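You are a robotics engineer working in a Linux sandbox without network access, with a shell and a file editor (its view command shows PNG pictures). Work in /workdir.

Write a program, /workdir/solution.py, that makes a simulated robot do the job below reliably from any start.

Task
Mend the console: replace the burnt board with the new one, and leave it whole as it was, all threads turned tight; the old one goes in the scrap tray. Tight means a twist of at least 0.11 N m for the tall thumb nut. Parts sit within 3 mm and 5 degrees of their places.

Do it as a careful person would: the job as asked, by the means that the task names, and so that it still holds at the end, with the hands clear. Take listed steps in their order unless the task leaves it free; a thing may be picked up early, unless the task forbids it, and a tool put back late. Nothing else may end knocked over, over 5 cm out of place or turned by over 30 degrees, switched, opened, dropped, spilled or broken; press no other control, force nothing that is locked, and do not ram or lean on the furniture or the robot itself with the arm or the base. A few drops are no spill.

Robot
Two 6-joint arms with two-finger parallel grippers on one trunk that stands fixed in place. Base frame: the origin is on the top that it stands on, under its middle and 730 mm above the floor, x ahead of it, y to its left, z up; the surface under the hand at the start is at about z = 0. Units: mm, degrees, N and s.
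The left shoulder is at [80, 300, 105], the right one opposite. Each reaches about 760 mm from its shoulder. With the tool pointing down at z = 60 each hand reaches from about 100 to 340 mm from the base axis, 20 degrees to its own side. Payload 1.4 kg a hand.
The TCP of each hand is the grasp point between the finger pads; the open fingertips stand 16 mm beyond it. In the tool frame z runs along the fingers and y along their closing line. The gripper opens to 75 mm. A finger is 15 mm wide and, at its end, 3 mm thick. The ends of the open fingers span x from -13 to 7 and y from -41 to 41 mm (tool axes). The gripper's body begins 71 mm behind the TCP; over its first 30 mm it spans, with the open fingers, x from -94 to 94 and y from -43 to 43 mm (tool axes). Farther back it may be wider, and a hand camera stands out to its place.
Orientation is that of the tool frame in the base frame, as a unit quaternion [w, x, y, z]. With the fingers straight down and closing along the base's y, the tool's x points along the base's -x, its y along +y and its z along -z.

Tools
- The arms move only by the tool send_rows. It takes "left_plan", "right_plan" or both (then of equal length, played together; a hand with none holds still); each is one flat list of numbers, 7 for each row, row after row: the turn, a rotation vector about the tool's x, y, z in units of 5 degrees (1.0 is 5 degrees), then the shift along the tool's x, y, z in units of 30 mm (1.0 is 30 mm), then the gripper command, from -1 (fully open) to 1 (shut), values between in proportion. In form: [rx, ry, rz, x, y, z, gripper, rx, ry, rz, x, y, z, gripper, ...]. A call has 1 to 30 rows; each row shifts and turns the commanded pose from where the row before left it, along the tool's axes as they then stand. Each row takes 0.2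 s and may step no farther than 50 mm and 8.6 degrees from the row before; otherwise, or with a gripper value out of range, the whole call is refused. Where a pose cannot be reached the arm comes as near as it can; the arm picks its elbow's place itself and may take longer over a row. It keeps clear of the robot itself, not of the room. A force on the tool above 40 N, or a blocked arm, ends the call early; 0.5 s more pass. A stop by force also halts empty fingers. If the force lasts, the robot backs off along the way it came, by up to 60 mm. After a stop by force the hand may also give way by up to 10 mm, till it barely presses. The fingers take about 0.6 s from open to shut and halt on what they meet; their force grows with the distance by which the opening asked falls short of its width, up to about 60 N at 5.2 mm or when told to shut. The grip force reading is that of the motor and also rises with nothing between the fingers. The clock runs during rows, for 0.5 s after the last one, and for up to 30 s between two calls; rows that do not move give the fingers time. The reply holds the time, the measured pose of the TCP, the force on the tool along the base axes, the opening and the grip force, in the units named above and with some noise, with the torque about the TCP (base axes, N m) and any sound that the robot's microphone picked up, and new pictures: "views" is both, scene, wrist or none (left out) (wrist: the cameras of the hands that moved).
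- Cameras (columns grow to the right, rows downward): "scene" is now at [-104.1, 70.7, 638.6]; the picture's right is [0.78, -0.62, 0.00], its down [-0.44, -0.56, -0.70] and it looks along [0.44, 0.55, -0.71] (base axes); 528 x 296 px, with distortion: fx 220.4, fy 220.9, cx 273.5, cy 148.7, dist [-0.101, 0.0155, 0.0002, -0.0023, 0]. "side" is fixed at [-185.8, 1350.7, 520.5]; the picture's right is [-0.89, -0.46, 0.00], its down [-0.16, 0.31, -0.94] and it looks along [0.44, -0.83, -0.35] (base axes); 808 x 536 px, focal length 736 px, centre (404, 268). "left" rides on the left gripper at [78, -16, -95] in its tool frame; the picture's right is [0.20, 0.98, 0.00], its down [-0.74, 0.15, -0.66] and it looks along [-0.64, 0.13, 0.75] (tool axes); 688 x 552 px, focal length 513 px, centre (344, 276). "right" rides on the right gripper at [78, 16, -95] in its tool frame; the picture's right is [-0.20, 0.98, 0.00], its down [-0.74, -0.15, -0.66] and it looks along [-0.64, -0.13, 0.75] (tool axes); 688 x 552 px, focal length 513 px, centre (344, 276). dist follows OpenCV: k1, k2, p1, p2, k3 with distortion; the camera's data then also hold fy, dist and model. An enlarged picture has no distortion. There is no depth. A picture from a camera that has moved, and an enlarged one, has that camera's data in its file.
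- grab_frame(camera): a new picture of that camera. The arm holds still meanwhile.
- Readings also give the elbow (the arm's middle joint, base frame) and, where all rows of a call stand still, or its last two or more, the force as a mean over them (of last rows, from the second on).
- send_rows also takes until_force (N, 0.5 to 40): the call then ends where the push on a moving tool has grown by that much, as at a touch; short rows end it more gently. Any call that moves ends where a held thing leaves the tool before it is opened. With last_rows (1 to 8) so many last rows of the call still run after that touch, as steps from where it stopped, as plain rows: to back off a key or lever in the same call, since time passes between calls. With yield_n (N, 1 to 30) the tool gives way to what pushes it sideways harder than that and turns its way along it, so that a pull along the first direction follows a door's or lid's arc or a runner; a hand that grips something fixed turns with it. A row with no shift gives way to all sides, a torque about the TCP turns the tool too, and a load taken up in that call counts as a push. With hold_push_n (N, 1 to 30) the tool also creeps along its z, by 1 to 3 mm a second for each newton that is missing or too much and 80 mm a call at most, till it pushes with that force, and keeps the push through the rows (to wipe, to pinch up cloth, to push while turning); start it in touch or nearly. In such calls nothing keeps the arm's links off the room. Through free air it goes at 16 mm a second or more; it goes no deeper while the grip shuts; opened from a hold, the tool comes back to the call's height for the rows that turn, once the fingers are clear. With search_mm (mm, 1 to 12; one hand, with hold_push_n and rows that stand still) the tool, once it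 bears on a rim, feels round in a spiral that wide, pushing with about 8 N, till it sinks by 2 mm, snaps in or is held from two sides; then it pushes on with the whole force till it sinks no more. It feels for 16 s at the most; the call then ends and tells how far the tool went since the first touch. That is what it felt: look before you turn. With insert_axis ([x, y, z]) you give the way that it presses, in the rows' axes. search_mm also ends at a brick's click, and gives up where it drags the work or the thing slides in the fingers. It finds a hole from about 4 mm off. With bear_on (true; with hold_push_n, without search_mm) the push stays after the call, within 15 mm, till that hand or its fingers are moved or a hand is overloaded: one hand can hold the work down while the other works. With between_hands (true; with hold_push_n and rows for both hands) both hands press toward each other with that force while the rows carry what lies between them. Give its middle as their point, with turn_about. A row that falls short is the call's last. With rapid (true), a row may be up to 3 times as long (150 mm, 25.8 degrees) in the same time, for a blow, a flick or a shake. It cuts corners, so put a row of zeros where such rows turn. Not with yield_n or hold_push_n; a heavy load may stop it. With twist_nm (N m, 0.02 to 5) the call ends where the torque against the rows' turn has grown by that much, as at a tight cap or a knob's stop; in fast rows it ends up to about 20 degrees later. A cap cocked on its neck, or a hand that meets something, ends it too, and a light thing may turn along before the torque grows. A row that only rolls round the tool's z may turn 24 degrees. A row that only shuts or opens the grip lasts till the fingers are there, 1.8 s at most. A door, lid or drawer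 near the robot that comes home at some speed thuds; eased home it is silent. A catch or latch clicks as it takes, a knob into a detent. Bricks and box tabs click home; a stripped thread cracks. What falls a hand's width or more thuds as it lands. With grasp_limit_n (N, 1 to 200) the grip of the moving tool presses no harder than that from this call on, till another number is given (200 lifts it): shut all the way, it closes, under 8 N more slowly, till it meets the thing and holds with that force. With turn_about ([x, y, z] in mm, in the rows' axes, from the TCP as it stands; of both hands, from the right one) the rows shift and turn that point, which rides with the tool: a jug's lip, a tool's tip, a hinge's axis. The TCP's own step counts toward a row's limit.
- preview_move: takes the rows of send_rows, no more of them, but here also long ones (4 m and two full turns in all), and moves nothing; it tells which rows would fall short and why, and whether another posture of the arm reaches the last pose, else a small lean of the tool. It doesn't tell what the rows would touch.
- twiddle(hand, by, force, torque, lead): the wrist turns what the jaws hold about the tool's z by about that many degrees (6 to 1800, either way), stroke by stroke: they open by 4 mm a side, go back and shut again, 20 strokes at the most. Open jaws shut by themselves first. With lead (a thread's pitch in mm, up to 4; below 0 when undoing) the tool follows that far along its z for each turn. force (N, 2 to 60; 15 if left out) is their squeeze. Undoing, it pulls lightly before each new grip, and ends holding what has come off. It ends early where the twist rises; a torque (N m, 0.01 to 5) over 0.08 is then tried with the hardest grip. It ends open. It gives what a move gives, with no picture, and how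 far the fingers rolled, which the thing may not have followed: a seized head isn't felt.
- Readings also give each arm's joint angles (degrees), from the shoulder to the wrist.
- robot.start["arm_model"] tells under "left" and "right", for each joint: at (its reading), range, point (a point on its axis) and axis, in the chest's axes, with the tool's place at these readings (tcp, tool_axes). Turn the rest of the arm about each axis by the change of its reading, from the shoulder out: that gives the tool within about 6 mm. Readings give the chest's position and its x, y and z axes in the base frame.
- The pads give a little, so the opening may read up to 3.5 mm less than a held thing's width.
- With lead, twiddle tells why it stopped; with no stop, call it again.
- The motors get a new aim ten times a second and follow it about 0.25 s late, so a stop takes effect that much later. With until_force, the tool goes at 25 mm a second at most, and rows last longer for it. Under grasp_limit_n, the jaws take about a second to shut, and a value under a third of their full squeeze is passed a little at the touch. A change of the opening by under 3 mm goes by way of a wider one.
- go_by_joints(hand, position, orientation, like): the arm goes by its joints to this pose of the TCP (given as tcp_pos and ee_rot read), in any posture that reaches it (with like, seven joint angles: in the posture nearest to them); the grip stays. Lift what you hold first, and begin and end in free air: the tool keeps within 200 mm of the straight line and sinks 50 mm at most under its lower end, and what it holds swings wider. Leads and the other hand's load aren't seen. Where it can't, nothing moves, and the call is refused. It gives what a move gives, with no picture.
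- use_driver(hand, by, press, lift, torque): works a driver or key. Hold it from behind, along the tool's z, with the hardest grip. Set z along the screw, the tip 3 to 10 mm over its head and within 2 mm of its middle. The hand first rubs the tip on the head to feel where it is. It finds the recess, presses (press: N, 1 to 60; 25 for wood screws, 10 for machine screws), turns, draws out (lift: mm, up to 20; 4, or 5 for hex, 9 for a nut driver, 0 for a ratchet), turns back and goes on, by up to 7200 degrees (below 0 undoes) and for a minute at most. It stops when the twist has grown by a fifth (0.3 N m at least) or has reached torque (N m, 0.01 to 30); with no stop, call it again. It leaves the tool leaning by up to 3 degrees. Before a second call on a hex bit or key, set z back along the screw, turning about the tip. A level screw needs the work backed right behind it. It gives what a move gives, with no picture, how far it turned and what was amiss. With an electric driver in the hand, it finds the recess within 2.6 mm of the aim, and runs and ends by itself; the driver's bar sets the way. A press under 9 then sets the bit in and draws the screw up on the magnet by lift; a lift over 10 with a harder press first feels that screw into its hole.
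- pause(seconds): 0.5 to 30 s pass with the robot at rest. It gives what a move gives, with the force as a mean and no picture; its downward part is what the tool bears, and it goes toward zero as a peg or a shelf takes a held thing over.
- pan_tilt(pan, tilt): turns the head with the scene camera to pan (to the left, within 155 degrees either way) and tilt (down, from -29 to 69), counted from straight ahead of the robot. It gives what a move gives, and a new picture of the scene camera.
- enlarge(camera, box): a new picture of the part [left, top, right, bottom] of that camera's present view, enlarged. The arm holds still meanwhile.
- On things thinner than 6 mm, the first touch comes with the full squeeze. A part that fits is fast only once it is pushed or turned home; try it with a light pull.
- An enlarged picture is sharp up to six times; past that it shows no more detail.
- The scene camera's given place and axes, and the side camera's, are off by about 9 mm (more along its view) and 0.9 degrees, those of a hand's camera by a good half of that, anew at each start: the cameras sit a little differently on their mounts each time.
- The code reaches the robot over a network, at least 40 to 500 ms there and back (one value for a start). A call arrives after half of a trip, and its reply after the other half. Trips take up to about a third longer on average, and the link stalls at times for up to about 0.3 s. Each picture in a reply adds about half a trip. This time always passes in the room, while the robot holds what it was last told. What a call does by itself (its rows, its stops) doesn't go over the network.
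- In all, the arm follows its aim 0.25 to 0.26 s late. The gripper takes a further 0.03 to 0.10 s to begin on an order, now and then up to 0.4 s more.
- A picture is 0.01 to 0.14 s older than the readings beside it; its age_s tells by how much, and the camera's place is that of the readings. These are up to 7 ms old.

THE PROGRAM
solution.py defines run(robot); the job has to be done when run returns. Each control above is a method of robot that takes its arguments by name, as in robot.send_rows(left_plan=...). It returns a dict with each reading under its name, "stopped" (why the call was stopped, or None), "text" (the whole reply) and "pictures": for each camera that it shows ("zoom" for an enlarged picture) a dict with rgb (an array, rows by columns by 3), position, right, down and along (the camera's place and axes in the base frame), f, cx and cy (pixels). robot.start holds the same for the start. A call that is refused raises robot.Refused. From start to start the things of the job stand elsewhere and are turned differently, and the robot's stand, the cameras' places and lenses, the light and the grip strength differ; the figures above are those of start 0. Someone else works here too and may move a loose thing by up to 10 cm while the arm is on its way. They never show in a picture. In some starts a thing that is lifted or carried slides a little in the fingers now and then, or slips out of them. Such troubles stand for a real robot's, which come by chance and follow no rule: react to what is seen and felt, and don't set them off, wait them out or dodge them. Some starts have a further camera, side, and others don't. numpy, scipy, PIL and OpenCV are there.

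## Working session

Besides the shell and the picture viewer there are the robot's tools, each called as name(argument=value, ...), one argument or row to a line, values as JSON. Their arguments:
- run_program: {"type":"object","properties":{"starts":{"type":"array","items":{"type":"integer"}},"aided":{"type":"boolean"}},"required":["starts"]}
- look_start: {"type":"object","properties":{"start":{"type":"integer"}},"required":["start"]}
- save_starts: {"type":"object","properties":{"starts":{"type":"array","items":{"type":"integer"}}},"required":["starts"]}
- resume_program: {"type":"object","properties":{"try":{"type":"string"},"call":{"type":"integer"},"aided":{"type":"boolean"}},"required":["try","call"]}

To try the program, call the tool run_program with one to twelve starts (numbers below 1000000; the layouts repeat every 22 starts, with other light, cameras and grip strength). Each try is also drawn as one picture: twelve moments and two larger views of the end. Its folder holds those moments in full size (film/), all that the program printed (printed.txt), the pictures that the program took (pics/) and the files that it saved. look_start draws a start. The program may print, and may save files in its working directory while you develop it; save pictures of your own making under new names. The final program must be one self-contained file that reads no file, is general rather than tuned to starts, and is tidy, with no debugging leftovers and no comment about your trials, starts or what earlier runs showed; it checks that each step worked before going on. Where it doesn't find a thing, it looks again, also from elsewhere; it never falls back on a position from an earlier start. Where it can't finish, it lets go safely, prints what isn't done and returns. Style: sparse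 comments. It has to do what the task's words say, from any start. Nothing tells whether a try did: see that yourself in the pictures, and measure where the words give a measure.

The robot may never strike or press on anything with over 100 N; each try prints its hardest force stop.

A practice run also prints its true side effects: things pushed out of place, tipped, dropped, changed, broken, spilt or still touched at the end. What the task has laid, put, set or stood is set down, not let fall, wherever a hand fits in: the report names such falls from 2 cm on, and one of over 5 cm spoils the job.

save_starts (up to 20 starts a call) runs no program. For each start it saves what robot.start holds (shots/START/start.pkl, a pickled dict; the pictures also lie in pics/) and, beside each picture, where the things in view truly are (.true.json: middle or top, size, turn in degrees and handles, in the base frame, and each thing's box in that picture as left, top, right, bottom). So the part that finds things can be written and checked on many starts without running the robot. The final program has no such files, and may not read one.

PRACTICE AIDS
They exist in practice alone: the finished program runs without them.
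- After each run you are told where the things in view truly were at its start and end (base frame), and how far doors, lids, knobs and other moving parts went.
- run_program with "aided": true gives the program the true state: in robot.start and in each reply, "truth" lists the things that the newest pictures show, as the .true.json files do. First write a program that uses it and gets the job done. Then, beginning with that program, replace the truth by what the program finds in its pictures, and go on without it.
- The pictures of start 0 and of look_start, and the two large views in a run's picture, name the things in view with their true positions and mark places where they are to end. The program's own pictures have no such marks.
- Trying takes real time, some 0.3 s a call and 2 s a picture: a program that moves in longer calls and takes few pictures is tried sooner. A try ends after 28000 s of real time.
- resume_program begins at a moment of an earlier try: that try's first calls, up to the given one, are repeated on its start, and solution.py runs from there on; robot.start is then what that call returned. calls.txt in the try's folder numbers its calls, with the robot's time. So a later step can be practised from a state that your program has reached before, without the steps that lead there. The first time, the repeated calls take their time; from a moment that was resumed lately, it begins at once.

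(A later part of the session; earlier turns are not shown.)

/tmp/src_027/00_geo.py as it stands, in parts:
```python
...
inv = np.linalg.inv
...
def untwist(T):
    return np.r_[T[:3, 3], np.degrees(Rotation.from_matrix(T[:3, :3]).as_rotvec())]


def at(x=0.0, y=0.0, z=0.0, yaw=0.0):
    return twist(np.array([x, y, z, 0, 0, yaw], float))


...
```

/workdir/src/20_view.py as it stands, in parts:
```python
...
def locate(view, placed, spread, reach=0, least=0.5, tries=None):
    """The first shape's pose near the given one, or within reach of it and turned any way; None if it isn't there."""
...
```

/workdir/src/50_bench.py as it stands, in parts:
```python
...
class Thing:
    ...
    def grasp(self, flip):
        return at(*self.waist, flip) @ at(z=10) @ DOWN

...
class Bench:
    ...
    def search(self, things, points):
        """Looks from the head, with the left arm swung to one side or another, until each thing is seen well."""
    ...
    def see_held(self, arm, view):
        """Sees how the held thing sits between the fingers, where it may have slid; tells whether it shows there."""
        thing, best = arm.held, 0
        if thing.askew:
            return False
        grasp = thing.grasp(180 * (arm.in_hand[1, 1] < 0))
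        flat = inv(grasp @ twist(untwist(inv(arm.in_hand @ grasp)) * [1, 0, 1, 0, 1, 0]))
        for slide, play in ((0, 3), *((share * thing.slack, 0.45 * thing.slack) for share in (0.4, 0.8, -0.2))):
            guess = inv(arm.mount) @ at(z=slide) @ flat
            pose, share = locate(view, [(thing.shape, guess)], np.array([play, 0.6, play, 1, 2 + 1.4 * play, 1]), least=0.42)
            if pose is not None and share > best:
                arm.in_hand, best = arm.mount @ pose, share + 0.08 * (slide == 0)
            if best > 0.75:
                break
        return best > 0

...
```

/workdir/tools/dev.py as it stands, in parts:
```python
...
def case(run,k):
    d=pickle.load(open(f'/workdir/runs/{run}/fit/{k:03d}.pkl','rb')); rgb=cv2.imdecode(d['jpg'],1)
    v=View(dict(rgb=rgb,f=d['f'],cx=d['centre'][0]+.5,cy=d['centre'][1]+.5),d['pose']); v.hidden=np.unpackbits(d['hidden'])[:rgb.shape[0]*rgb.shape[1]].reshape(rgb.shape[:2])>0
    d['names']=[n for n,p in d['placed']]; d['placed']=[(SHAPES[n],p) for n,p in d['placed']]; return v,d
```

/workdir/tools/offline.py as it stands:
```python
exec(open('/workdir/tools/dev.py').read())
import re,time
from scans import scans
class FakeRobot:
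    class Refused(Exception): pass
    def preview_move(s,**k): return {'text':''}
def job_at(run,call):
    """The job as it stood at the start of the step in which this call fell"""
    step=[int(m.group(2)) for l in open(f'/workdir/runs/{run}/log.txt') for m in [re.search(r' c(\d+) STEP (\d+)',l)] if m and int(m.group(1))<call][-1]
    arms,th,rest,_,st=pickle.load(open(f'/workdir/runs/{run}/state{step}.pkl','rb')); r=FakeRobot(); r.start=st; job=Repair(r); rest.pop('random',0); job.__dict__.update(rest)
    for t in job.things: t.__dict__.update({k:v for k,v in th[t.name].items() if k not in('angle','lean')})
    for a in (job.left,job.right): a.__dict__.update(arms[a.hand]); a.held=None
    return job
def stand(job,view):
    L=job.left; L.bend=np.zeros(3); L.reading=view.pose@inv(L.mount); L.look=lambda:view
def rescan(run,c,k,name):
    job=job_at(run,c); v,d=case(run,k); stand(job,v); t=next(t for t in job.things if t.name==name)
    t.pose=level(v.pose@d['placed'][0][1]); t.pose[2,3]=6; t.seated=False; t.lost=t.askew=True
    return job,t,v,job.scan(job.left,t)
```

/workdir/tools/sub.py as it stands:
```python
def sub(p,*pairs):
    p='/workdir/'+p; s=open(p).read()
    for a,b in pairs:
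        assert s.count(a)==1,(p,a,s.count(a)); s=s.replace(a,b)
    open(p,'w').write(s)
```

View /workdir/view/a.png

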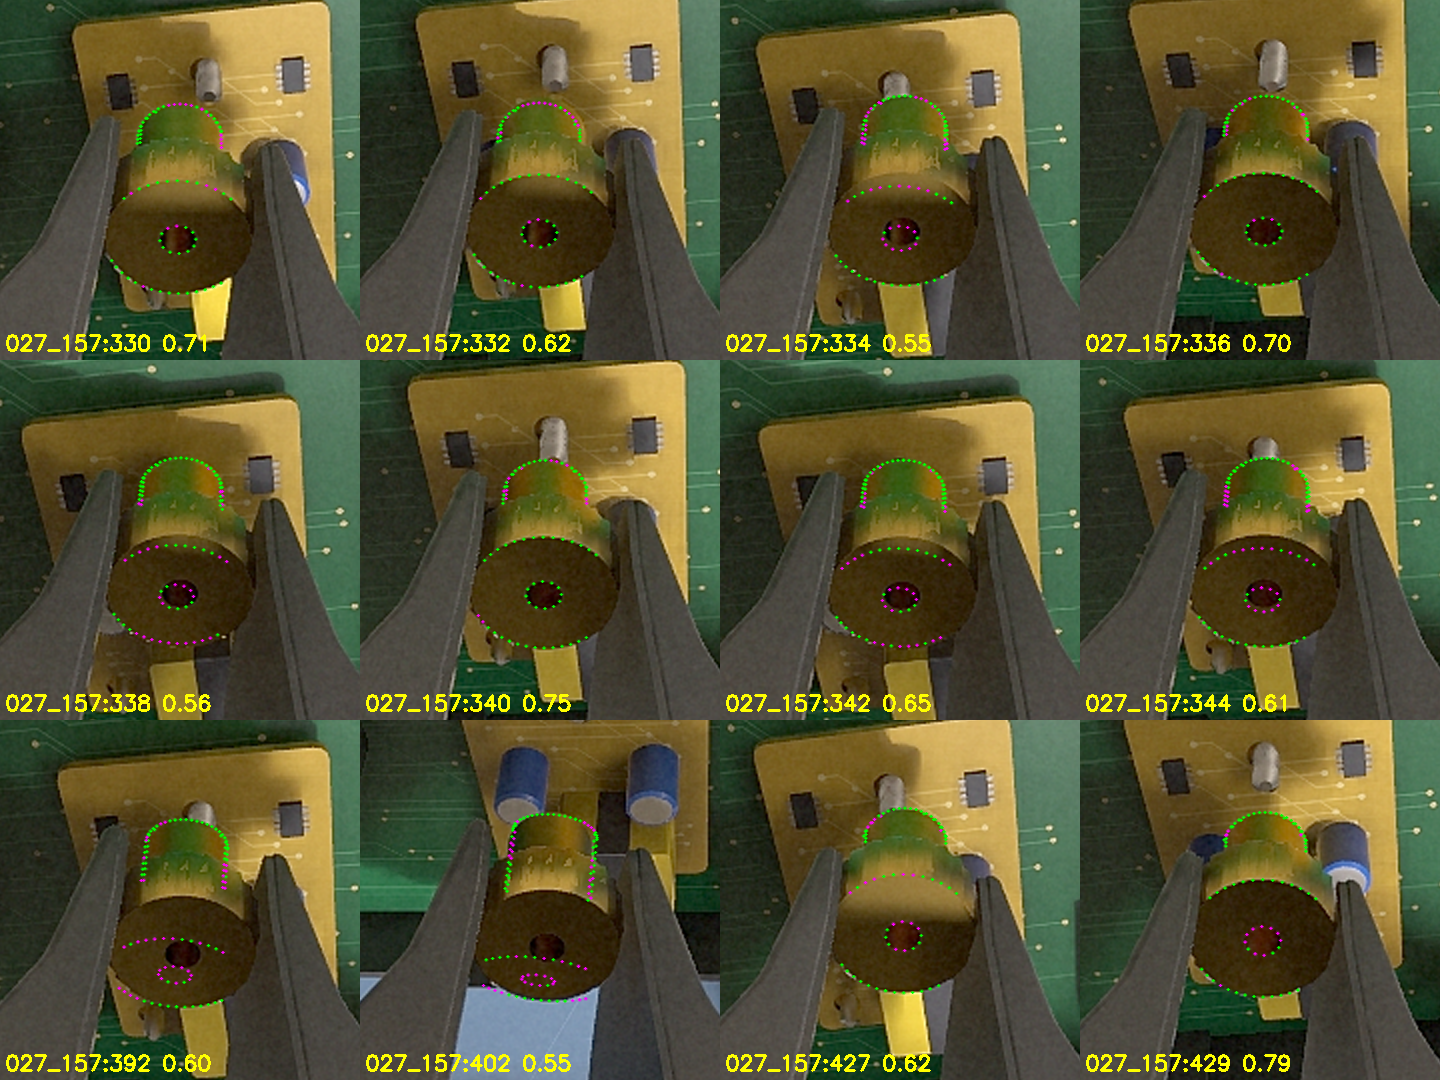

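```bash
cd /workdir; cat > /tmp/t10.py <<'E'
import glob,re,numpy as np
for d in sorted(glob.glob('runs/02[3-7]_*')):
    step=-1; seqs=[]; 
    for l in open(d+'/log.txt'):
        if 'STEP' in l: step=int(l.split('STEP')[1].split()[0])
        if ' grip (0' in l: seqs.append([step])
        if 'HELD' in l and seqs:
            v=np.array(l.split('inhand')[1].strip(' []\n').split(),float); seqs[-1].append(v[[0,2,4]])
    for s in seqs:
        if len(s)>1:
            a=np.array(s[1:]); big=(abs(a)>[3.2,4,4]).any()
            if big: print(d[-12:].replace('start',''),'step',s[0],' '.join('%.0f,%.0f,%.0f'%tuple(v) for v in a[:14]))
E
python3 /tmp/t10.py | sort -k3,3 -s | cut -c1-170
```

```text
025_127 step 1 -0,-5,2
026_142 step 1 1,-16,-0
025_129 step 2 -1,-4,0
025_131 step 2 -0,-11,1
026_144 step 2 -4,-2,-1
025_132 step 3 -4,-3,3
026_137 step 3 6,-3,2
026_141 step 3 -1,-8,15
026_143 step 3 4,-1,0
026_145 step 3 2,-4,1
027_146 step 3 -12,4,48
027_147 step 3 4,-2,0
027_150 step 3 -11,10,91 -11,10,91
027_154 step 3 12,11,-73
023_111 step 4 4,1,1
025_128 step 4 -5,-2,0 -5,-2,0
027_147 step 4 6,-1,24 6,-1,24
027_153 step 4 -20,4,-28 -20,4,-28
027_154 step 4 -17,22,-180 -17,22,-180
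023_111 step 5 1,4,0
025_128 step 5 1,-8,-0 1,-8,-0 1,-8,-0 1,-8,-0
027_147 step 5 -21,4,34
027_151 step 5 -22,-0,-0
027_154 step 5 16,29,-117
027_155 step 5 16,10,-32
024_117 step 6 10,4,-35
024_117 step 6 7,1,-33
025_127 step 6 0,0,0 0,0,0 4,-2,-6 1,-0,0 1,-0,0 1,-0,-0
025_133 step 6 7,2,-34
025_133 step 6 -6,4,33
026_137 step 6 3,2,-33
026_137 step 6 -6,3,36
026_137 step 6 -6,2,36
026_137 step 6 -4,3,36
026_137 step 6 -6,3,36
026_137 step 6 -7,4,36
026_138 step 6 4,4,-35
026_138 step 6 4,2,-35
026_138 step 6 6,-1,-34
026_138 step 6 5,-2,-33
026_138 step 6 4,3,-34
026_138 step 6 12,4,-69
026_138 step 6 4,1,-30
026_145 step 6 -4,4,34
026_145 step 6 -7,3,35
026_145 step 6 -6,3,35
026_145 step 6 -5,4,35
026_145 step 6 -6,2,35
026_145 step 6 -6,4,33
027_147 step 6 -0,-2,-0 -0,-2,-0 4,3,4 4,3,4 -9,-1,14 -7,2,14 2,5,6 2,5,6 -10,5,20 -10,5,20
027_147 step 6 13,11,-81
027_147 step 6 14,13,-43
027_147 step 6 -2,-6,-1 -2,-6,-1 -2,-6,-1 -2,-6,-1 -2,-6,-1 -2,-6,-1 -2,-6,-1 -1,-6,-1 -2,-6,-1
027_148 step 6 5,21,-137
027_148 step 6 16,6,-41
027_150 step 6 13,12,-41
027_150 step 6 12,6,-51
027_150 step 6 11,6,-42
027_150 step 6 1,4,1 -0,6,4 1,5,1 1,5,1 1,4,1 1,4,1
027_154 step 6 12,6,-43
027_155 step 6 -12,5,44
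027_157 step 6 1,0,-0 2,-2,1 6,-2,-9 2,-0,-1 6,-4,-6 2,-1,-1 6,-4,-6 5,-3,-6 2,-0,0 2,0,0 5,-2,-5 7,-2,-7 6,-2,-6 10,-4,-11
027_157 step 6 1,-2,-9 -2,-3,1 2,-3,-9 -2,-4,1 -2,-4,1 -2,-4,1 -2,-4,2 -2,-3,1
025_131 step 7 0,-8,0
023_110 step 8 -0,1,0 -6,-0,4 -6,-0,4 -6,-0,3 -6,-0,3 -5,-8,3 -4,-14,2 -3,-15,3 -3,-15,3 -3,-16,4
```

```bash
cd /workdir; export OMP_NUM_THREADS=1; PYTHONPATH=tools python3 - <<'E'
from sub import sub
sub('src/50_bench.py',("""        for slide, play in ((0, 3), *((share * thing.slack, 0.45 * thing.slack) for share in (0.4, 0.8, -0.2))):
            guess = inv(arm.mount) @ at(z=slide) @ flat
            pose, share = locate(view, [(thing.shape, guess)], np.array([play, 0.6, play, 1, 2 + 1.4 * play, 1]), least=0.42)
            if pose is not None and share > best:
                arm.in_hand, best = arm.mount @ pose, share + 0.08 * (slide == 0)
            if best > 0.75:
                break
""","""        for slide, swing, odds in ((0, 1, 0.15), (0.4, 1, 0.05), (0.8, 1, 0.05), (-0.2, 1, 0.05), (0, 6, 0), (0.5, 10, 0)):
            guess = inv(arm.mount) @ at(z=slide * thing.slack) @ flat
            spread = np.array([0.7 + 0.4 * swing, 0.6, max(0.3 * thing.slack, 3) if slide else 2, 1, swing, 1])
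            pose, share = locate(view, [(thing.shape, guess)], spread, least=0.42)
            if pose is not None and share + odds > best:
                arm.in_hand, best = arm.mount @ pose, share + odds
            if best > 0.8:
                break
"""))
E
cat > /tmp/t11.py <<'E'
exec(open('/workdir/tools/offline.py').read())
steps=eval(sys.argv[1])
for d in sorted(glob.glob('/workdir/runs/02[57]_*'))[int(sys.argv[2])::2]:
    run=os.path.basename(d); step=-1; seqs=[]; first=None; lastc=-1
    for l in open(d+'/log.txt'):
        if 'STEP' in l: step=int(l.split('STEP')[1].split()[0])
        if ' grip (0' in l: seqs.append([])
        m=re.search(r' c(\d+) +fit#(\d+) ',l)
        if m and int(m[1])!=lastc: lastc=int(m[1]); first=int(m[2])
        if 'HELD' in l and seqs and step in steps:
            seqs[-1].append((lastc,first,np.array(l.split('inhand')[1].strip(' []\n').split(),float)[[0,2,4]]))
    for s in seqs:
        if not s or abs(s[0][2][2])>14: continue
        job=job_at(run,s[0][0]); L=job.left; out=[]
        for i,(c,k,old) in enumerate(s[:9]):
            v,dd=case(run,k)
            if i==0:
                L.held=next(t for t in job.things if t.name==dd['names'][0].split('@')[0]); L.held.askew=False; L.in_hand=L.mount@dd['placed'][0][1]
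            ok=job.see_held(L,v); w=untwist(inv(L.in_hand@L.held.grasp(180*(L.in_hand[1,1]<0))))[[0,2,4]]
            out.append('%.1f,%.1f,%.0f'%tuple(w)+'?'*(not ok))
        print(run[-3:],L.held.name[-5:],'old %.1f,%.1f,%.0f'%tuple(s[0][2]),'|',*out,flush=True)
E
(timeout 570 python3 /tmp/t11.py [6] 0 >/tmp/o1 2>&1 & timeout 570 python3 /tmp/t11.py [6] 1 >/tmp/o2 2>&1; wait); sort /tmp/o1 /tmp/o2 | cut -c1-170
```

```text
122 b nut old 0.2,-1.4,0 | -0.3,-0.7,-0 0.2,-1.4,0 0.3,-1.5,0 0.4,-1.7,0 0.5,-1.9,1 0.5,-1.8,0 0.6,-2.0,1
123 b nut old 1.1,-0.5,0 | 0.9,-0.3,0 1.1,-0.5,0 1.1,-0.5,0 1.2,-0.7,-0 1.2,-0.7,0 1.2,-0.7,-0
124 b nut old 0.4,-1.6,0 | 0.4,-1.7,0 0.4,-1.6,0 0.5,-1.8,-0 0.6,-1.9,0 0.7,-2.0,0 0.5,-1.8,-0 0.6,-1.8,-0 0.6,-1.9,-0
125 b nut old 0.1,1.0,-0 | 0.0,1.1,-0 -0.1,1.2,-0 -0.1,1.3,-0 0.1,1.0,-0 0.2,0.9,-0 0.0,1.1,-0 -0.0,1.1,-0 0.1,0.9,-0
126 b nut old -0.5,2.1,0 | -0.6,2.3,0 -0.6,2.2,0 -0.5,2.1,0 -0.3,1.9,0
127 b nut old 0.2,0.5,0 | 0.2,0.5,0 0.4,0.2,0 0.6,0.0,0 0.6,-0.1,0 0.7,-0.1,0 0.7,-0.1,-0
128 b nut old 0.2,0.5,-0 | 0.3,0.4,-0 0.2,0.5,-0 0.2,0.5,-0 0.2,0.4,-0 0.3,0.4,-0
129 b nut old 0.3,1.8,-0 | 0.2,1.8,-0 0.3,1.7,-0 0.3,1.7,-0 0.4,1.6,-0
130 b nut old -2.9,-0.9,-1 | -2.8,-1.2,-0 -2.9,-1.0,-1 -2.9,-1.0,-1 -3.0,-1.0,-0
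131 b nut old 2.9,2.9,1 | 3.0,2.9,1 2.9,3.0,1 2.9,2.9,0 3.1,2.8,1 3.0,2.8,1
132 b nut old 0.8,1.3,-0 | 0.6,1.6,-0 0.8,1.4,0 0.9,1.2,-0 1.0,1.1,-0
133 b nut old -0.4,-0.3,0 | -0.3,-0.4,0 -0.4,-0.3,0 -0.6,-0.1,0 -0.5,-0.1,0 -0.6,-0.1,0
147 b nut old -0.5,-1.7,-0 | -0.5,-1.7,-0? -0.5,-1.7,-0? -0.5,-1.7,-0? -0.5,-1.7,-0? -0.5,-1.7,-0? -0.5,-1.7,-0? -0.5,-1.7,-0? -0.5,-1.7,-0? -0.5,-1.7,-0?
147 b nut old -1.8,-5.8,-1 | -1.6,-6.1,-1 -1.8,-5.9,-1 -1.8,-5.8,-1 -1.7,-5.9,-1 -1.7,-5.9,-1 -1.6,-6.0,-1 -1.6,-6.0,-1 -1.7,-5.8,-1 -1.7,-5.8,-1
148 b nut old -0.0,0.3,0 | 0.1,0.2,0 0.2,0.1,0 0.1,0.2,1 0.1,0.1,1
150 b nut old 1.3,4.3,1 | 1.1,4.6,0 1.1,4.6,1 1.1,4.6,1 1.1,4.7,1 1.2,4.5,1 1.2,4.5,1
151 b nut old 0.9,0.7,-0 | 0.8,0.8,-0 0.8,0.9,-0 0.9,0.7,-0 1.0,0.5,-0
154 b nut old 0.1,-2.1,0 | 0.1,-2.1,0 0.2,-2.3,0 0.4,-2.5,0 0.6,-2.7,0
155 b nut old -2.1,1.2,0 | -1.7,0.7,0 -2.0,1.1,0 -2.2,1.3,0 -2.2,1.3,0
157 b nut old 0.9,0.3,-0 | 0.6,0.7,-0 2.4,0.5,-5 2.8,-0.5,-4 2.8,-0.9,-4 3.1,-1.3,-4 2.7,-1.4,-3 2.2,-1.3,-2 12.6,-2.4,-20 13.1,-1.8,-20
157 b nut old 1.3,-1.9,-9 | -1.8,-3.4,0 -1.8,-3.5,1 4.4,-4.2,-11 -0.5,-5.6,1 8.8,-8.6,-12 8.6,-8.4,-12 8.7,-8.5,-12 8.5,-8.4,-12
```

```bash
cd /workdir; export OMP_NUM_THREADS=1; PYTHONPATH=tools python3 - <<'E'
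from sub import sub
sub('src/50_bench.py',("""            spread = np.array([0.7 + 0.4 * swing, 0.6, max(0.3 * thing.slack, 3) if slide else 2, 1, swing, 1])
            pose, share = locate(view, [(thing.shape, guess)], spread, least=0.42)
""","""            swing = 0.3 if thing is self.nut else swing
            spread = np.array([0.7 + 0.4 * swing, 0.6, max(0.3 * thing.slack, 3) if slide else 2, min(swing, 1), swing, 1])
            pose, share = locate(view, [(thing.shape, guess)], spread, least=0.5 if thing is self.nut else 0.42)
"""))
E
(timeout 570 python3 /tmp/t11.py [3,6] 0 >/tmp/o1 2>&1 & timeout 570 python3 /tmp/t11.py [3,6] 1 >/tmp/o2 2>&1; wait); sort /tmp/o1 /tmp/o2 | cut -c1-170 | sed 's/b nut//'
```

```text
122  old -0.9,1.1,0 | -0.5,0.7,0
122  old 0.2,-1.4,0 | -0.4,-0.5,-0 0.1,-1.2,-0 0.4,-1.6,-0 0.6,-1.9,0 0.7,-2.0,0 0.6,-2.0,0 0.7,-2.1,0
123  old -0.6,0.3,-0 | -0.4,0.0,0
123  old 1.1,-0.5,0 | 0.7,0.0,0 0.9,-0.3,0 1.0,-0.4,0 1.1,-0.6,0 1.2,-0.7,0 1.2,-0.7,0
124  old -1.2,0.1,-0 | -0.9,-0.3,-0
124  old 0.4,-1.6,0 | 0.5,-1.8,0 0.4,-1.6,0 0.5,-1.8,0 0.6,-1.9,0 0.6,-1.9,0 0.5,-1.8,0 0.5,-1.8,-0 0.5,-1.8,-0
125  old -0.6,1.3,-0 | 0.1,0.5,0
125  old 0.1,1.0,-0 | -0.6,-0.7,-0? -0.1,1.3,-0 -0.2,1.3,-0 0.0,1.0,-0 0.1,0.9,-0 0.1,1.0,-0 0.0,1.1,-0 0.1,1.0,-0
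126  old -0.5,2.1,0 | -0.6,2.4,0 -0.6,2.4,0? -0.6,2.4,0? -0.4,2.1,0
126  old -1.0,-0.2,0 | -0.6,-0.6,-0
127  old -0.8,1.5,0 | -0.0,0.6,0
127  old 0.2,0.5,0 | 0.2,0.5,0 0.2,0.5,0? 0.3,0.2,0 0.5,0.1,0 0.5,0.1,0 0.5,0.0,0
128  old -1.1,0.8,1 | -0.7,0.4,0
128  old 0.2,0.5,-0 | 0.3,0.3,-0 0.2,0.4,-0 0.2,0.5,-0 0.2,0.4,-0 0.2,0.4,-0
129  old -1.1,2.1,-0 | -0.9,1.9,-0
129  old 0.3,1.8,-0 | 0.2,1.9,-0 0.3,1.8,-0 0.4,1.7,-0 0.4,1.6,-0
130  old -1.7,-0.4,1 | -1.1,-1.0,0
130  old -2.9,-0.9,-1 | -2.0,-2.4,-0 -2.5,-1.7,-0 -2.7,-1.4,-0 -2.9,-1.2,-0
131  old -0.8,0.5,1 | 0.2,-0.5,0
131  old 2.9,2.9,1 | 3.0,2.8,1 3.0,2.9,1 2.9,2.9,1 3.0,2.8,1 3.0,2.8,1
132  old -3.8,-3.2,3 | -1.5,-5.5,0
132  old 0.8,1.3,-0 | 0.4,1.8,-0 0.7,1.5,-0 0.8,1.3,-0 0.9,1.2,-0
133  old -0.4,-0.3,0 | -0.3,-0.5,-0 -0.3,-0.4,-0 -0.5,-0.2,-0 -0.4,-0.2,-0 -0.4,-0.3,0
133  old -2.1,1.7,-1 | -0.9,0.2,-0
147  old -0.5,-1.7,-0 | -0.5,-1.7,-0? -0.5,-1.7,-0? -0.5,-1.7,-0? -0.5,-1.7,-0? -0.5,-1.7,-0? -0.5,-1.7,-0? -0.5,-1.7,-0? -0.5,-1.7,-0? -0.5,-1.7,-0?
147  old -1.8,-5.8,-1 | -1.5,-6.3,-1 -1.9,-5.9,-1 -1.9,-5.8,-1 -2.0,-5.7,-1 -1.9,-5.7,-1 -1.9,-5.7,-1 -1.9,-5.7,-1 -2.0,-5.6,-1 -2.0,-5.6,-1?
147  old 3.9,-2.4,0 | 3.2,-1.6,0
148  old -0.0,0.3,0 | 0.3,0.0,0 0.3,-0.1,0 0.3,-0.0,0 0.3,-0.1,0
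148  old 0.9,-0.6,0 | 0.6,-0.3,0
150  old 1.3,4.3,1 | -0.2,0.2,0? 0.5,5.4,0 0.7,5.1,0 0.8,5.0,0 1.0,4.7,0 1.1,4.6,0
151  old 0.9,0.7,-0 | 0.6,1.0,-0 0.6,1.1,-0 0.7,0.9,-0 0.9,0.7,-0
151  old 2.3,1.4,-0 | 1.6,2.2,0
153  old 2.2,1.5,-0 | 1.2,2.7,-0
154  old 0.1,-2.1,0 | 0.1,-2.2,0 0.3,-2.3,0 0.3,-2.5,0 0.5,-2.6,0
155  old -1.0,-1.0,-1 | -0.7,-1.4,-0
155  old -2.1,1.2,0 | -1.2,0.1,-0 -1.5,0.4,-0 -1.5,0.4,-0? -1.5,0.4,-0?
157  old 0.6,1.0,-0 | 0.1,1.7,-0
157  old 0.9,0.3,-0 | 0.4,0.9,-0 0.4,0.9,-0? 0.4,0.9,-0? 0.7,0.6,-0 0.7,0.6,-0? 0.7,0.6,-0? 0.7,0.6,-0? 0.7,0.6,-0? 1.3,0.7,-0
157  old 1.3,-1.9,-9 | -1.3,-3.7,-0 -1.4,-3.9,-0 -1.2,-4.1,0 -1.2,-4.3,0 -1.2,-4.3,0? -1.0,-4.6,0 -0.9,-4.4,0 -1.1,-4.2,0
```

```bash
cd /workdir; export OMP_NUM_THREADS=1; (timeout 570 python3 /tmp/t11.py [1,2,4,5,7,8] 0 >/tmp/o1 2>&1 & timeout 570 python3 /tmp/t11.py [1,2,4,5,7,8] 1 >/tmp/o2 2>&1; wait); cat /tmp/o1 /tmp/o2 > /tmp/o3; python3 - <<'E'
import numpy as np
n=0
for l in sorted(open('/tmp/o3')):
    try:
        a,b=l.split('|'); old=np.array(a.split()[-1].split(','),float); new=np.array([x.strip('?').split(',') for x in b.split()],float); n+=1
        if '?' in l or (abs(new-old)>[1.2,1.5,1.5]).any() or abs(old[1])>4: print(l.strip()[:170])
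    except Exception as e: print('ERR',l[:100])
print(n)
E
```

```text
122 board old 0.6,0.5,-0 | 9.8,-8.0,-1?
126 board old -0.2,1.7,0 | -3.7,11.5,-0?
127 ridge old -0.3,-5.1,2 | -0.3,-5.0,2
128 board old 1.3,-7.8,-0 | 1.3,-7.8,-0 1.3,-7.9,-1 1.4,-7.9,-1 1.3,-7.9,-1
129 shell old -0.6,-4.1,0 | -0.6,-4.1,0
130 board old 0.7,-0.1,0 | 5.8,3.3,-0?
130 shell old -0.5,0.4,-0 | 0.7,1.1,0 0.8,1.1,0 0.1,1.1,0 0.7,1.1,0
131 shell old -0.0,-11.4,1 | -0.0,-11.4,1
131 shell old 0.5,-8.5,0 | 0.5,-8.5,0
133 ridge old 0.7,-0.7,-0 | 19.1,-20.5,-1 19.1,-20.5,-1?
133 ridge old 0.8,-0.6,0 | -1.4,-3.2,-3 -2.1,2.6,-2 -2.3,2.8,-2 -2.4,1.7,-3 -3.0,3.3,-3 -3.2,3.7,-3 -3.1,3.6,-3 -2.2,2.8,-2 -1.9,2.9,-3
151 board old -22.2,-0.4,-0 | -24.0,-16.0,-1
129
```

```bash
cd /workdir && ls && wc -l src/*.py && cat /tmp/t11.py
```

```text
__pycache__
pics
runs
shots
solution.py
src
start0
tools
view
   70 src/00_geo.py
  113 src/10_solids.py
  295 src/20_view.py
   74 src/30_models.py
  268 src/40_arm.py
  386 src/50_bench.py
  269 src/55_hands.py
  272 src/60_job.py
 1747 total
exec(open('/workdir/tools/offline.py').read())
steps=eval(sys.argv[1])
for d in sorted(glob.glob('/workdir/runs/02[57]_*'))[int(sys.argv[2])::2]:
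    run=os.path.basename(d); step=-1; seqs=[]; first=None; lastc=-1
    for l in open(d+'/log.txt'):
        if 'STEP' in l: step=int(l.split('STEP')[1].split()[0])
        if ' grip (0' in l: seqs.append([])
        m=re.search(r' c(\d+) +fit#(\d+) ',l)
        if m and int(m[1])!=lastc: lastc=int(m[1]); first=int(m[2])
        if 'HELD' in l and seqs and step in steps:
            seqs[-1].append((lastc,first,np.array(l.split('inhand')[1].strip(' []\n').split(),float)[[0,2,4]]))
    for s in seqs:
        if not s or abs(s[0][2][2])>14: continue
        job=job_at(run,s[0][0]); L=job.left; out=[]
        for i,(c,k,old) in enumerate(s[:9]):
            v,dd=case(run,k)
            if i==0:
                L.held=next(t for t in job.things if t.name==dd['names'][0].split('@')[0]); L.held.askew=False; L.in_hand=L.mount@dd['placed'][0][1]
            ok=job.see_held(L,v); w=untwist(inv(L.in_hand@L.held.grasp(180*(L.in_hand[1,1]<0))))[[0,2,4]]
            out.append('%.1f,%.1f,%.0f'%tuple(w)+'?'*(not ok))
        print(run[-3:],L.held.name[-5:],'old %.1f,%.1f,%.0f'%tuple(s[0][2]),'|',*out,flush=True)
```

```bash
cd /workdir && cat src/55_hands.py
```

```text
# Handling

Hold = namedtuple('Hold', 'grasp width proper')


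def pinched(points, margin):
    """Those of the points, given in the tool's frame, that lie between the fingers with this margin."""
    x, _, z = points.T
    return points[(z < 16 - margin) & (x < 7 - margin) & (x > margin - 5.3 - 0.82 * (16 - z))]


class Handler(Bench):
    """Picks things up, sets them down and fits them into the console."""

    def flips(self, arm, thing, *poses):
        """The ways round in which the hand can hold a thing properly at all these poses, the easiest first."""
        options = []
        for flip in thing.flips:
            grasps = [pose @ thing.grasp(flip) for pose in poses]
            room = 5 if thing.seated else min(self.clearance(grasps[0], thing, thing.width), 5)
            if (room > -1.5 or not thing.askew) and all(self.fits(arm, thing, grasp) for grasp in grasps):
                options.append((max(abs(arm.roll(grasp)) for grasp in grasps) - 50 * room, flip))
        return [flip for _, flip in sorted(options)]

    def pinches(self, thing, lean):
        """Holds on a thing that lies anyhow, with their costs; a hand that leans toward the thing's top helps to right it."""
        shape = thing.shape
        for anchor in apply(thing.pose, self.random.uniform(shape.corners.min(0), shape.corners.max(0), (2000, 3))):
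            bearing, side = self.random.uniform(0, 360), self.random.choice([-1, 1])
            grasp = inv(thing.pose) @ at(*anchor, bearing) @ tipped(side * lean) @ at(z=10) @ DOWN
            points = apply(inv(grasp), shape.wire)
            sure, maybe = pinched(points, 3), pinched(points, -2.5)
            width = np.ptp(sure[:, 1]) if len(sure) else 0
            if 9 < width < 63 and np.ptp(maybe[:, 1]) < width + 2.5:
                low, high = (sure[side * sure[:, 1] > (side * sure[:, 1]).max() - 0.5] for side in (-1, 1))
                skew = norm(low[:, None, ::2] - high[:, ::2], axis=2).min() / width
                grasp = grasp @ at(y=(low[0, 1] + high[0, 1]) / 2)
                cost = 80 * skew + 6 * (np.ptp(maybe[:, 1]) - width) + 0.6 * norm(apply(grasp, [0, 0, 10]) - shape.middle)
                yield cost + 0.25 * lean + (thing is not self.old) * max(tilt_of(grasp @ DOWN) - 42, 0), Hold(grasp, width, False)

    def pinch(self, arm, thing):
        options = [(cost + 8 * max(2.5 - self.clearance(thing.pose @ hold.grasp, thing, hold.width), 0), hold)
                   for lean in (0, 22, 30, 37) for cost, hold in sorted(self.pinches(thing, lean), key=itemgetter(0))[:120]]
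        return next((hold for _, hold in sorted(options, key=itemgetter(0)) if self.fits(arm, thing, thing.pose @ hold.grasp)), None)

    def choose(self, arm, thing, *later, anyhow=False):
        flips = self.flips(arm, thing, thing.pose, *later)
        if flips:
            return Hold(thing.grasp(flips[0]), thing.width, True)
        return self.pinch(arm, thing) if anyhow and thing.askew else None

    def clasp(self, arm, thing, hold):
        """Shuts the fingers, which centres the thing between them; tells whether they hold it."""
        off = twist(untwist(inv(thing.pose @ hold.grasp) @ arm.tool) * [1, 0, 1, 0, 1, 0])
        arm.grip(0, thing.squeeze)
        thing.confirmed = False
        if abs(arm.gap - hold.width) < (3 if hold.proper else 5):
            arm.held, arm.least_gap, thing.askew = thing, hold.width - 5 if hold.proper else 5, not hold.proper
            arm.in_hand = inv((thing.grasp(0) if thing.round and hold.proper else hold.grasp) @ off)
        else:
            arm.grip(hold.width + thing.play)
            arm.go(raised(arm.tool, 30), step=8)
        return arm.held is thing

    def take(self, arm, thing, hold):
        """One try at closing the fingers on a thing; it ends early if the thing isn't where it was expected."""
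        def grasp(height=0):
            return raised(thing.pose @ hold.grasp, height)

        arm.opening = 75 if thing.height > 30 or hold.width > 30 else 50
        if not self.sighted(arm, thing, grasp(42)):
            return False
        arm.opening = min(hold.width + thing.play, 75)
        arm.go(grasp(16), step=8)
        arm.settle(grasp(16), 1.5)
        moved = self.see(arm, self.landmark(thing))
        if thing.confirmed if moved is None else moved < 6:
            for _ in range(2):
                arm.go(grasp(), step=4)
                if arm.tool[2, 3] < grasp(7)[2, 3]:
                    arm.settle(grasp(), 1.2, 3)
                    return self.clasp(arm, thing, hold)
                arm.relax()
                arm.grip(hold.width + 5)
            thing.askew, thing.confirmed = not thing.seated, False
            arm.go(grasp(42), step=8)
            self.hunt(arm, self.landmark(thing))
        else:
            arm.go(raised(arm.tool, 26))
        return False

    def grab(self, thing, *later, anyhow=False):
        """Takes a thing in the left hand so that it can go to the later poses; if need be it is first righted or brought nearer."""
        for _ in range(12):
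            hold = self.choose(self.left, thing, *later, anyhow=anyhow)
            if not hold:
                self.bring(thing)
            elif self.take(self.left, thing, hold):
                return
        raise Trouble(f'the fingers do not get hold of the {thing.name}')

    def bring(self, thing):
        for arm in (self.left, self.right):
            hold = None if thing.seated else self.choose(arm, thing, anyhow=True)
            if hold:
                break
        else:
            raise Trouble(f'the {thing.name} is out of reach')
        if arm is self.right:
            self.rest(self.left)
        if arm.mount is None:
            arm.calibrate()
        if self.take(arm, thing, hold):
            self.lift(arm)
            self.put_aside(arm)
        if arm is self.right:
            self.rest(arm)

    def lift(self, arm):
        """Draws the held thing straight up, pulling harder step by step if it sticks."""
        thing, start = arm.held, arm.tool
        for pull in (8, 16, 24, 32, 42):
            arm.go(raised(start, pull), step=4, learn=0)
            if arm.tool[2, 3] - start[2, 3] > 5:
                break
        else:
            raise Trouble(f'the {thing.name} does not come loose')
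        height = max(12 + thing.seated * thing.entry, arm.tool[2, 3] - start[2, 3])
        thing.seated = False
        arm.go(raised(start, height), step=5)

    def release(self, arm):
        thing = arm.held
        pose = arm.tool @ arm.in_hand
        thing.pose = self.seat_of(thing) if thing.seated else pose if thing.askew else level(pose)
        arm.relax()
        arm.held = None
        arm.grip(arm.gap + 17)
        arm.go(raised(arm.tool, 34), step=8)

    def set_down(self, arm, pose):
        """Lowers the held thing until it is borne, and lets go; tells whether the place was clear for that."""
        thing = arm.held
        self.travel(arm, raised(pose @ inv(arm.in_hand), thing.berth))
        doubt = 10 if self.see_held(arm, arm.look()) else max(thing.slack, 10)
        goal = pose @ inv(arm.in_hand)
        if tilt_of(goal @ DOWN) > 15 and not self.fits(arm, thing, goal):
            return False
        arm.go(raised(goal, doubt + 1), step=5)
        above = arm.touch(goal, 18)
        if above is None or above > doubt:
            arm.go(raised(goal, 30 + doubt), step=8)
            return False
        self.release(arm)
        toppling, thing.askew = thing.askew, thing is self.shell
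        if toppling or self.see(arm, thing) is None:
            thing.lost = True
            self.recover(arm, thing)
        return True

    def righted(self, arm, lean):
        """The held thing lying on the origin, as upright as it gets with the hand leaning by this much."""
        hand = inv(arm.in_hand) @ DOWN
        return arm.held.resting(tipped(-max(tilt_of(hand) - lean, 0), leaning_of(hand)))

    def suits(self, arm, pose):
        """Whether the held thing can be laid there, and taken up again by the left hand."""
        thing, spare = arm.held, 15
        if not self.fits(arm, thing, pose @ inv(arm.in_hand), 45, spare):
            return False
        if tilt_of(pose) > 12:
            again = at(*apply(pose, thing.shape.middle), leaning_of(pose)) @ tipped(33)
            return any(self.fits(self.left, thing, again @ at(z=10, yaw=flip) @ DOWN, spare=spare) for flip in (0, 180))
        seats = [] if thing is self.nut else [self.seat_of(thing)]
        farther = at(yaw=self.left.polar(pose)[1])[:3, 0] * (35 if arm is self.right else 0)
        return all(self.flips(self.left, thing, at(*farther) @ level(pose) @ at(yaw=turn), *seats) for turn in (-12, 12))

    def clear_place(self, arm):
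        for lean in (42, 32, 18):
            lie = self.righted(arm, lean)
            spot = self.free_spot(arm.held, arm.tool @ arm.in_hand @ inv(lie), lambda spot: self.suits(arm, spot @ lie))
            if spot is not None:
                return spot @ lie
        raise Trouble(f'there is no room for the {arm.held.name}')

    def put_aside(self, arm):
        thing = arm.held
        for _ in range(3):
            pose = self.clear_place(arm)
            if self.set_down(arm, pose):
                thing.spot = None
                return
            blocked = Thing('obstacle', thing.shape)
            blocked.pose = pose
            self.things.append(blocked)
        raise Trouble(f'there is no clear place for the {thing.name}')

    def recover(self, arm, thing):
        """Finds a thing that has fallen, on its seat or anywhere round about."""
        fell = thing.pose
        arm.go(raised(arm.tool, 25), step=8)
        arm.grip(60)
        if norm((fell - self.seat_of(thing))[:2, 3]) < 12 and tilt_of(fell) < 20:
            self.travel(arm, raised(self.seat_of(thing) @ inv(arm.in_hand), 45))
            off = self.misfit(arm, thing)
            if off is not None and (abs(off) < [3, 3, 6, 4, 4, 5]).all():
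                thing.pose, thing.seated, thing.lost = self.seat_of(thing), True, False
                return
        thing.pose, thing.askew = at(*thing.middle[:2], MAT_TOP, yaw_of(fell)), True
        self.hunt(arm, thing)
        thing.lost = False

    def regroup(self):
        """After trouble: sets down what the hands hold and finds what has fallen."""
        for arm in (self.right, self.left):
            if arm.held and arm.held.seated:
                self.release(arm)
            elif arm.held:
                self.put_aside(arm)
            for thing in self.things:
                if thing.lost and (arm is self.left or self.left.polar(thing.pose)[0] > 430) and arm.mount is not None:
                    self.recover(arm, thing)
        self.rest(self.right)

    def above_seat(self, height, x=0.0, y=0.0):
        """The tool's pose that brings the held thing's foot there, even where the tool has to lean."""
        arm = self.left
        foot = self.seat_of(arm.held) @ at(x, y, height)
        reached = arm.bent(arm.fk(arm.posture(foot @ inv(arm.in_hand)))) @ arm.in_hand
        return at(*(foot - reached)[:3, 3]) @ foot @ inv(arm.in_hand)

    def feel_in(self, home):
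        """Lines the held thing up above its seat and feels it in; home() takes it the rest of the way and tells whether it went."""
        arm, thing = self.left, self.left.held
        entry = thing.entry

        def off():
            return untwist(inv(self.seat_of(thing)) @ arm.tool @ arm.in_hand)

        for height in (14, 8, 4, 3, 3, 3, 3):
            arm.go(self.above_seat(entry + height), step=4 if height < 10 else 10)
            if thing is self.shell:
                self.see_held(arm, arm.look())
            else:
                self.see(arm, self.landmark(self.base))
            if height < 5 and norm(off()[:2]) < 0.7 + 0.006 * thing.radius and abs(off()[5]) < 1:
                break
        arm.go(self.above_seat(entry - 4), step=2, learn=0, rest=2)
        for quarter in range(10):
            if off()[2] < entry - 1.5:
                break
            ways, radius = np.radians(90 * quarter + np.array([30, 60, 90])), 1.2 + 0.3 * quarter
            arm.go(*[self.above_seat(entry - 4, radius * np.cos(way), radius * np.sin(way)) for way in ways], step=2, learn=0)
        if (off()[2] < entry - 1.5 or thing in (self.shell, self.nut)) and home():
            return True
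        arm.go(raised(arm.tool, entry + 5 - off()[2]), step=4, learn=0)
        return False

    def insert(self, home):
        thing = self.left.held
        for _ in range(6):
            self.find(self.left, self.landmark(self.base), lambda: self.above_seat(thing.entry + max(20, thing.slack)))
            if tilt_of(self.above_seat(0) @ DOWN) > 15:
                raise Trouble(f'the {thing.name} has swung round in the fingers')
            if self.feel_in(home):
                return
        raise Trouble(f'the {thing.name} does not go into its place')
```

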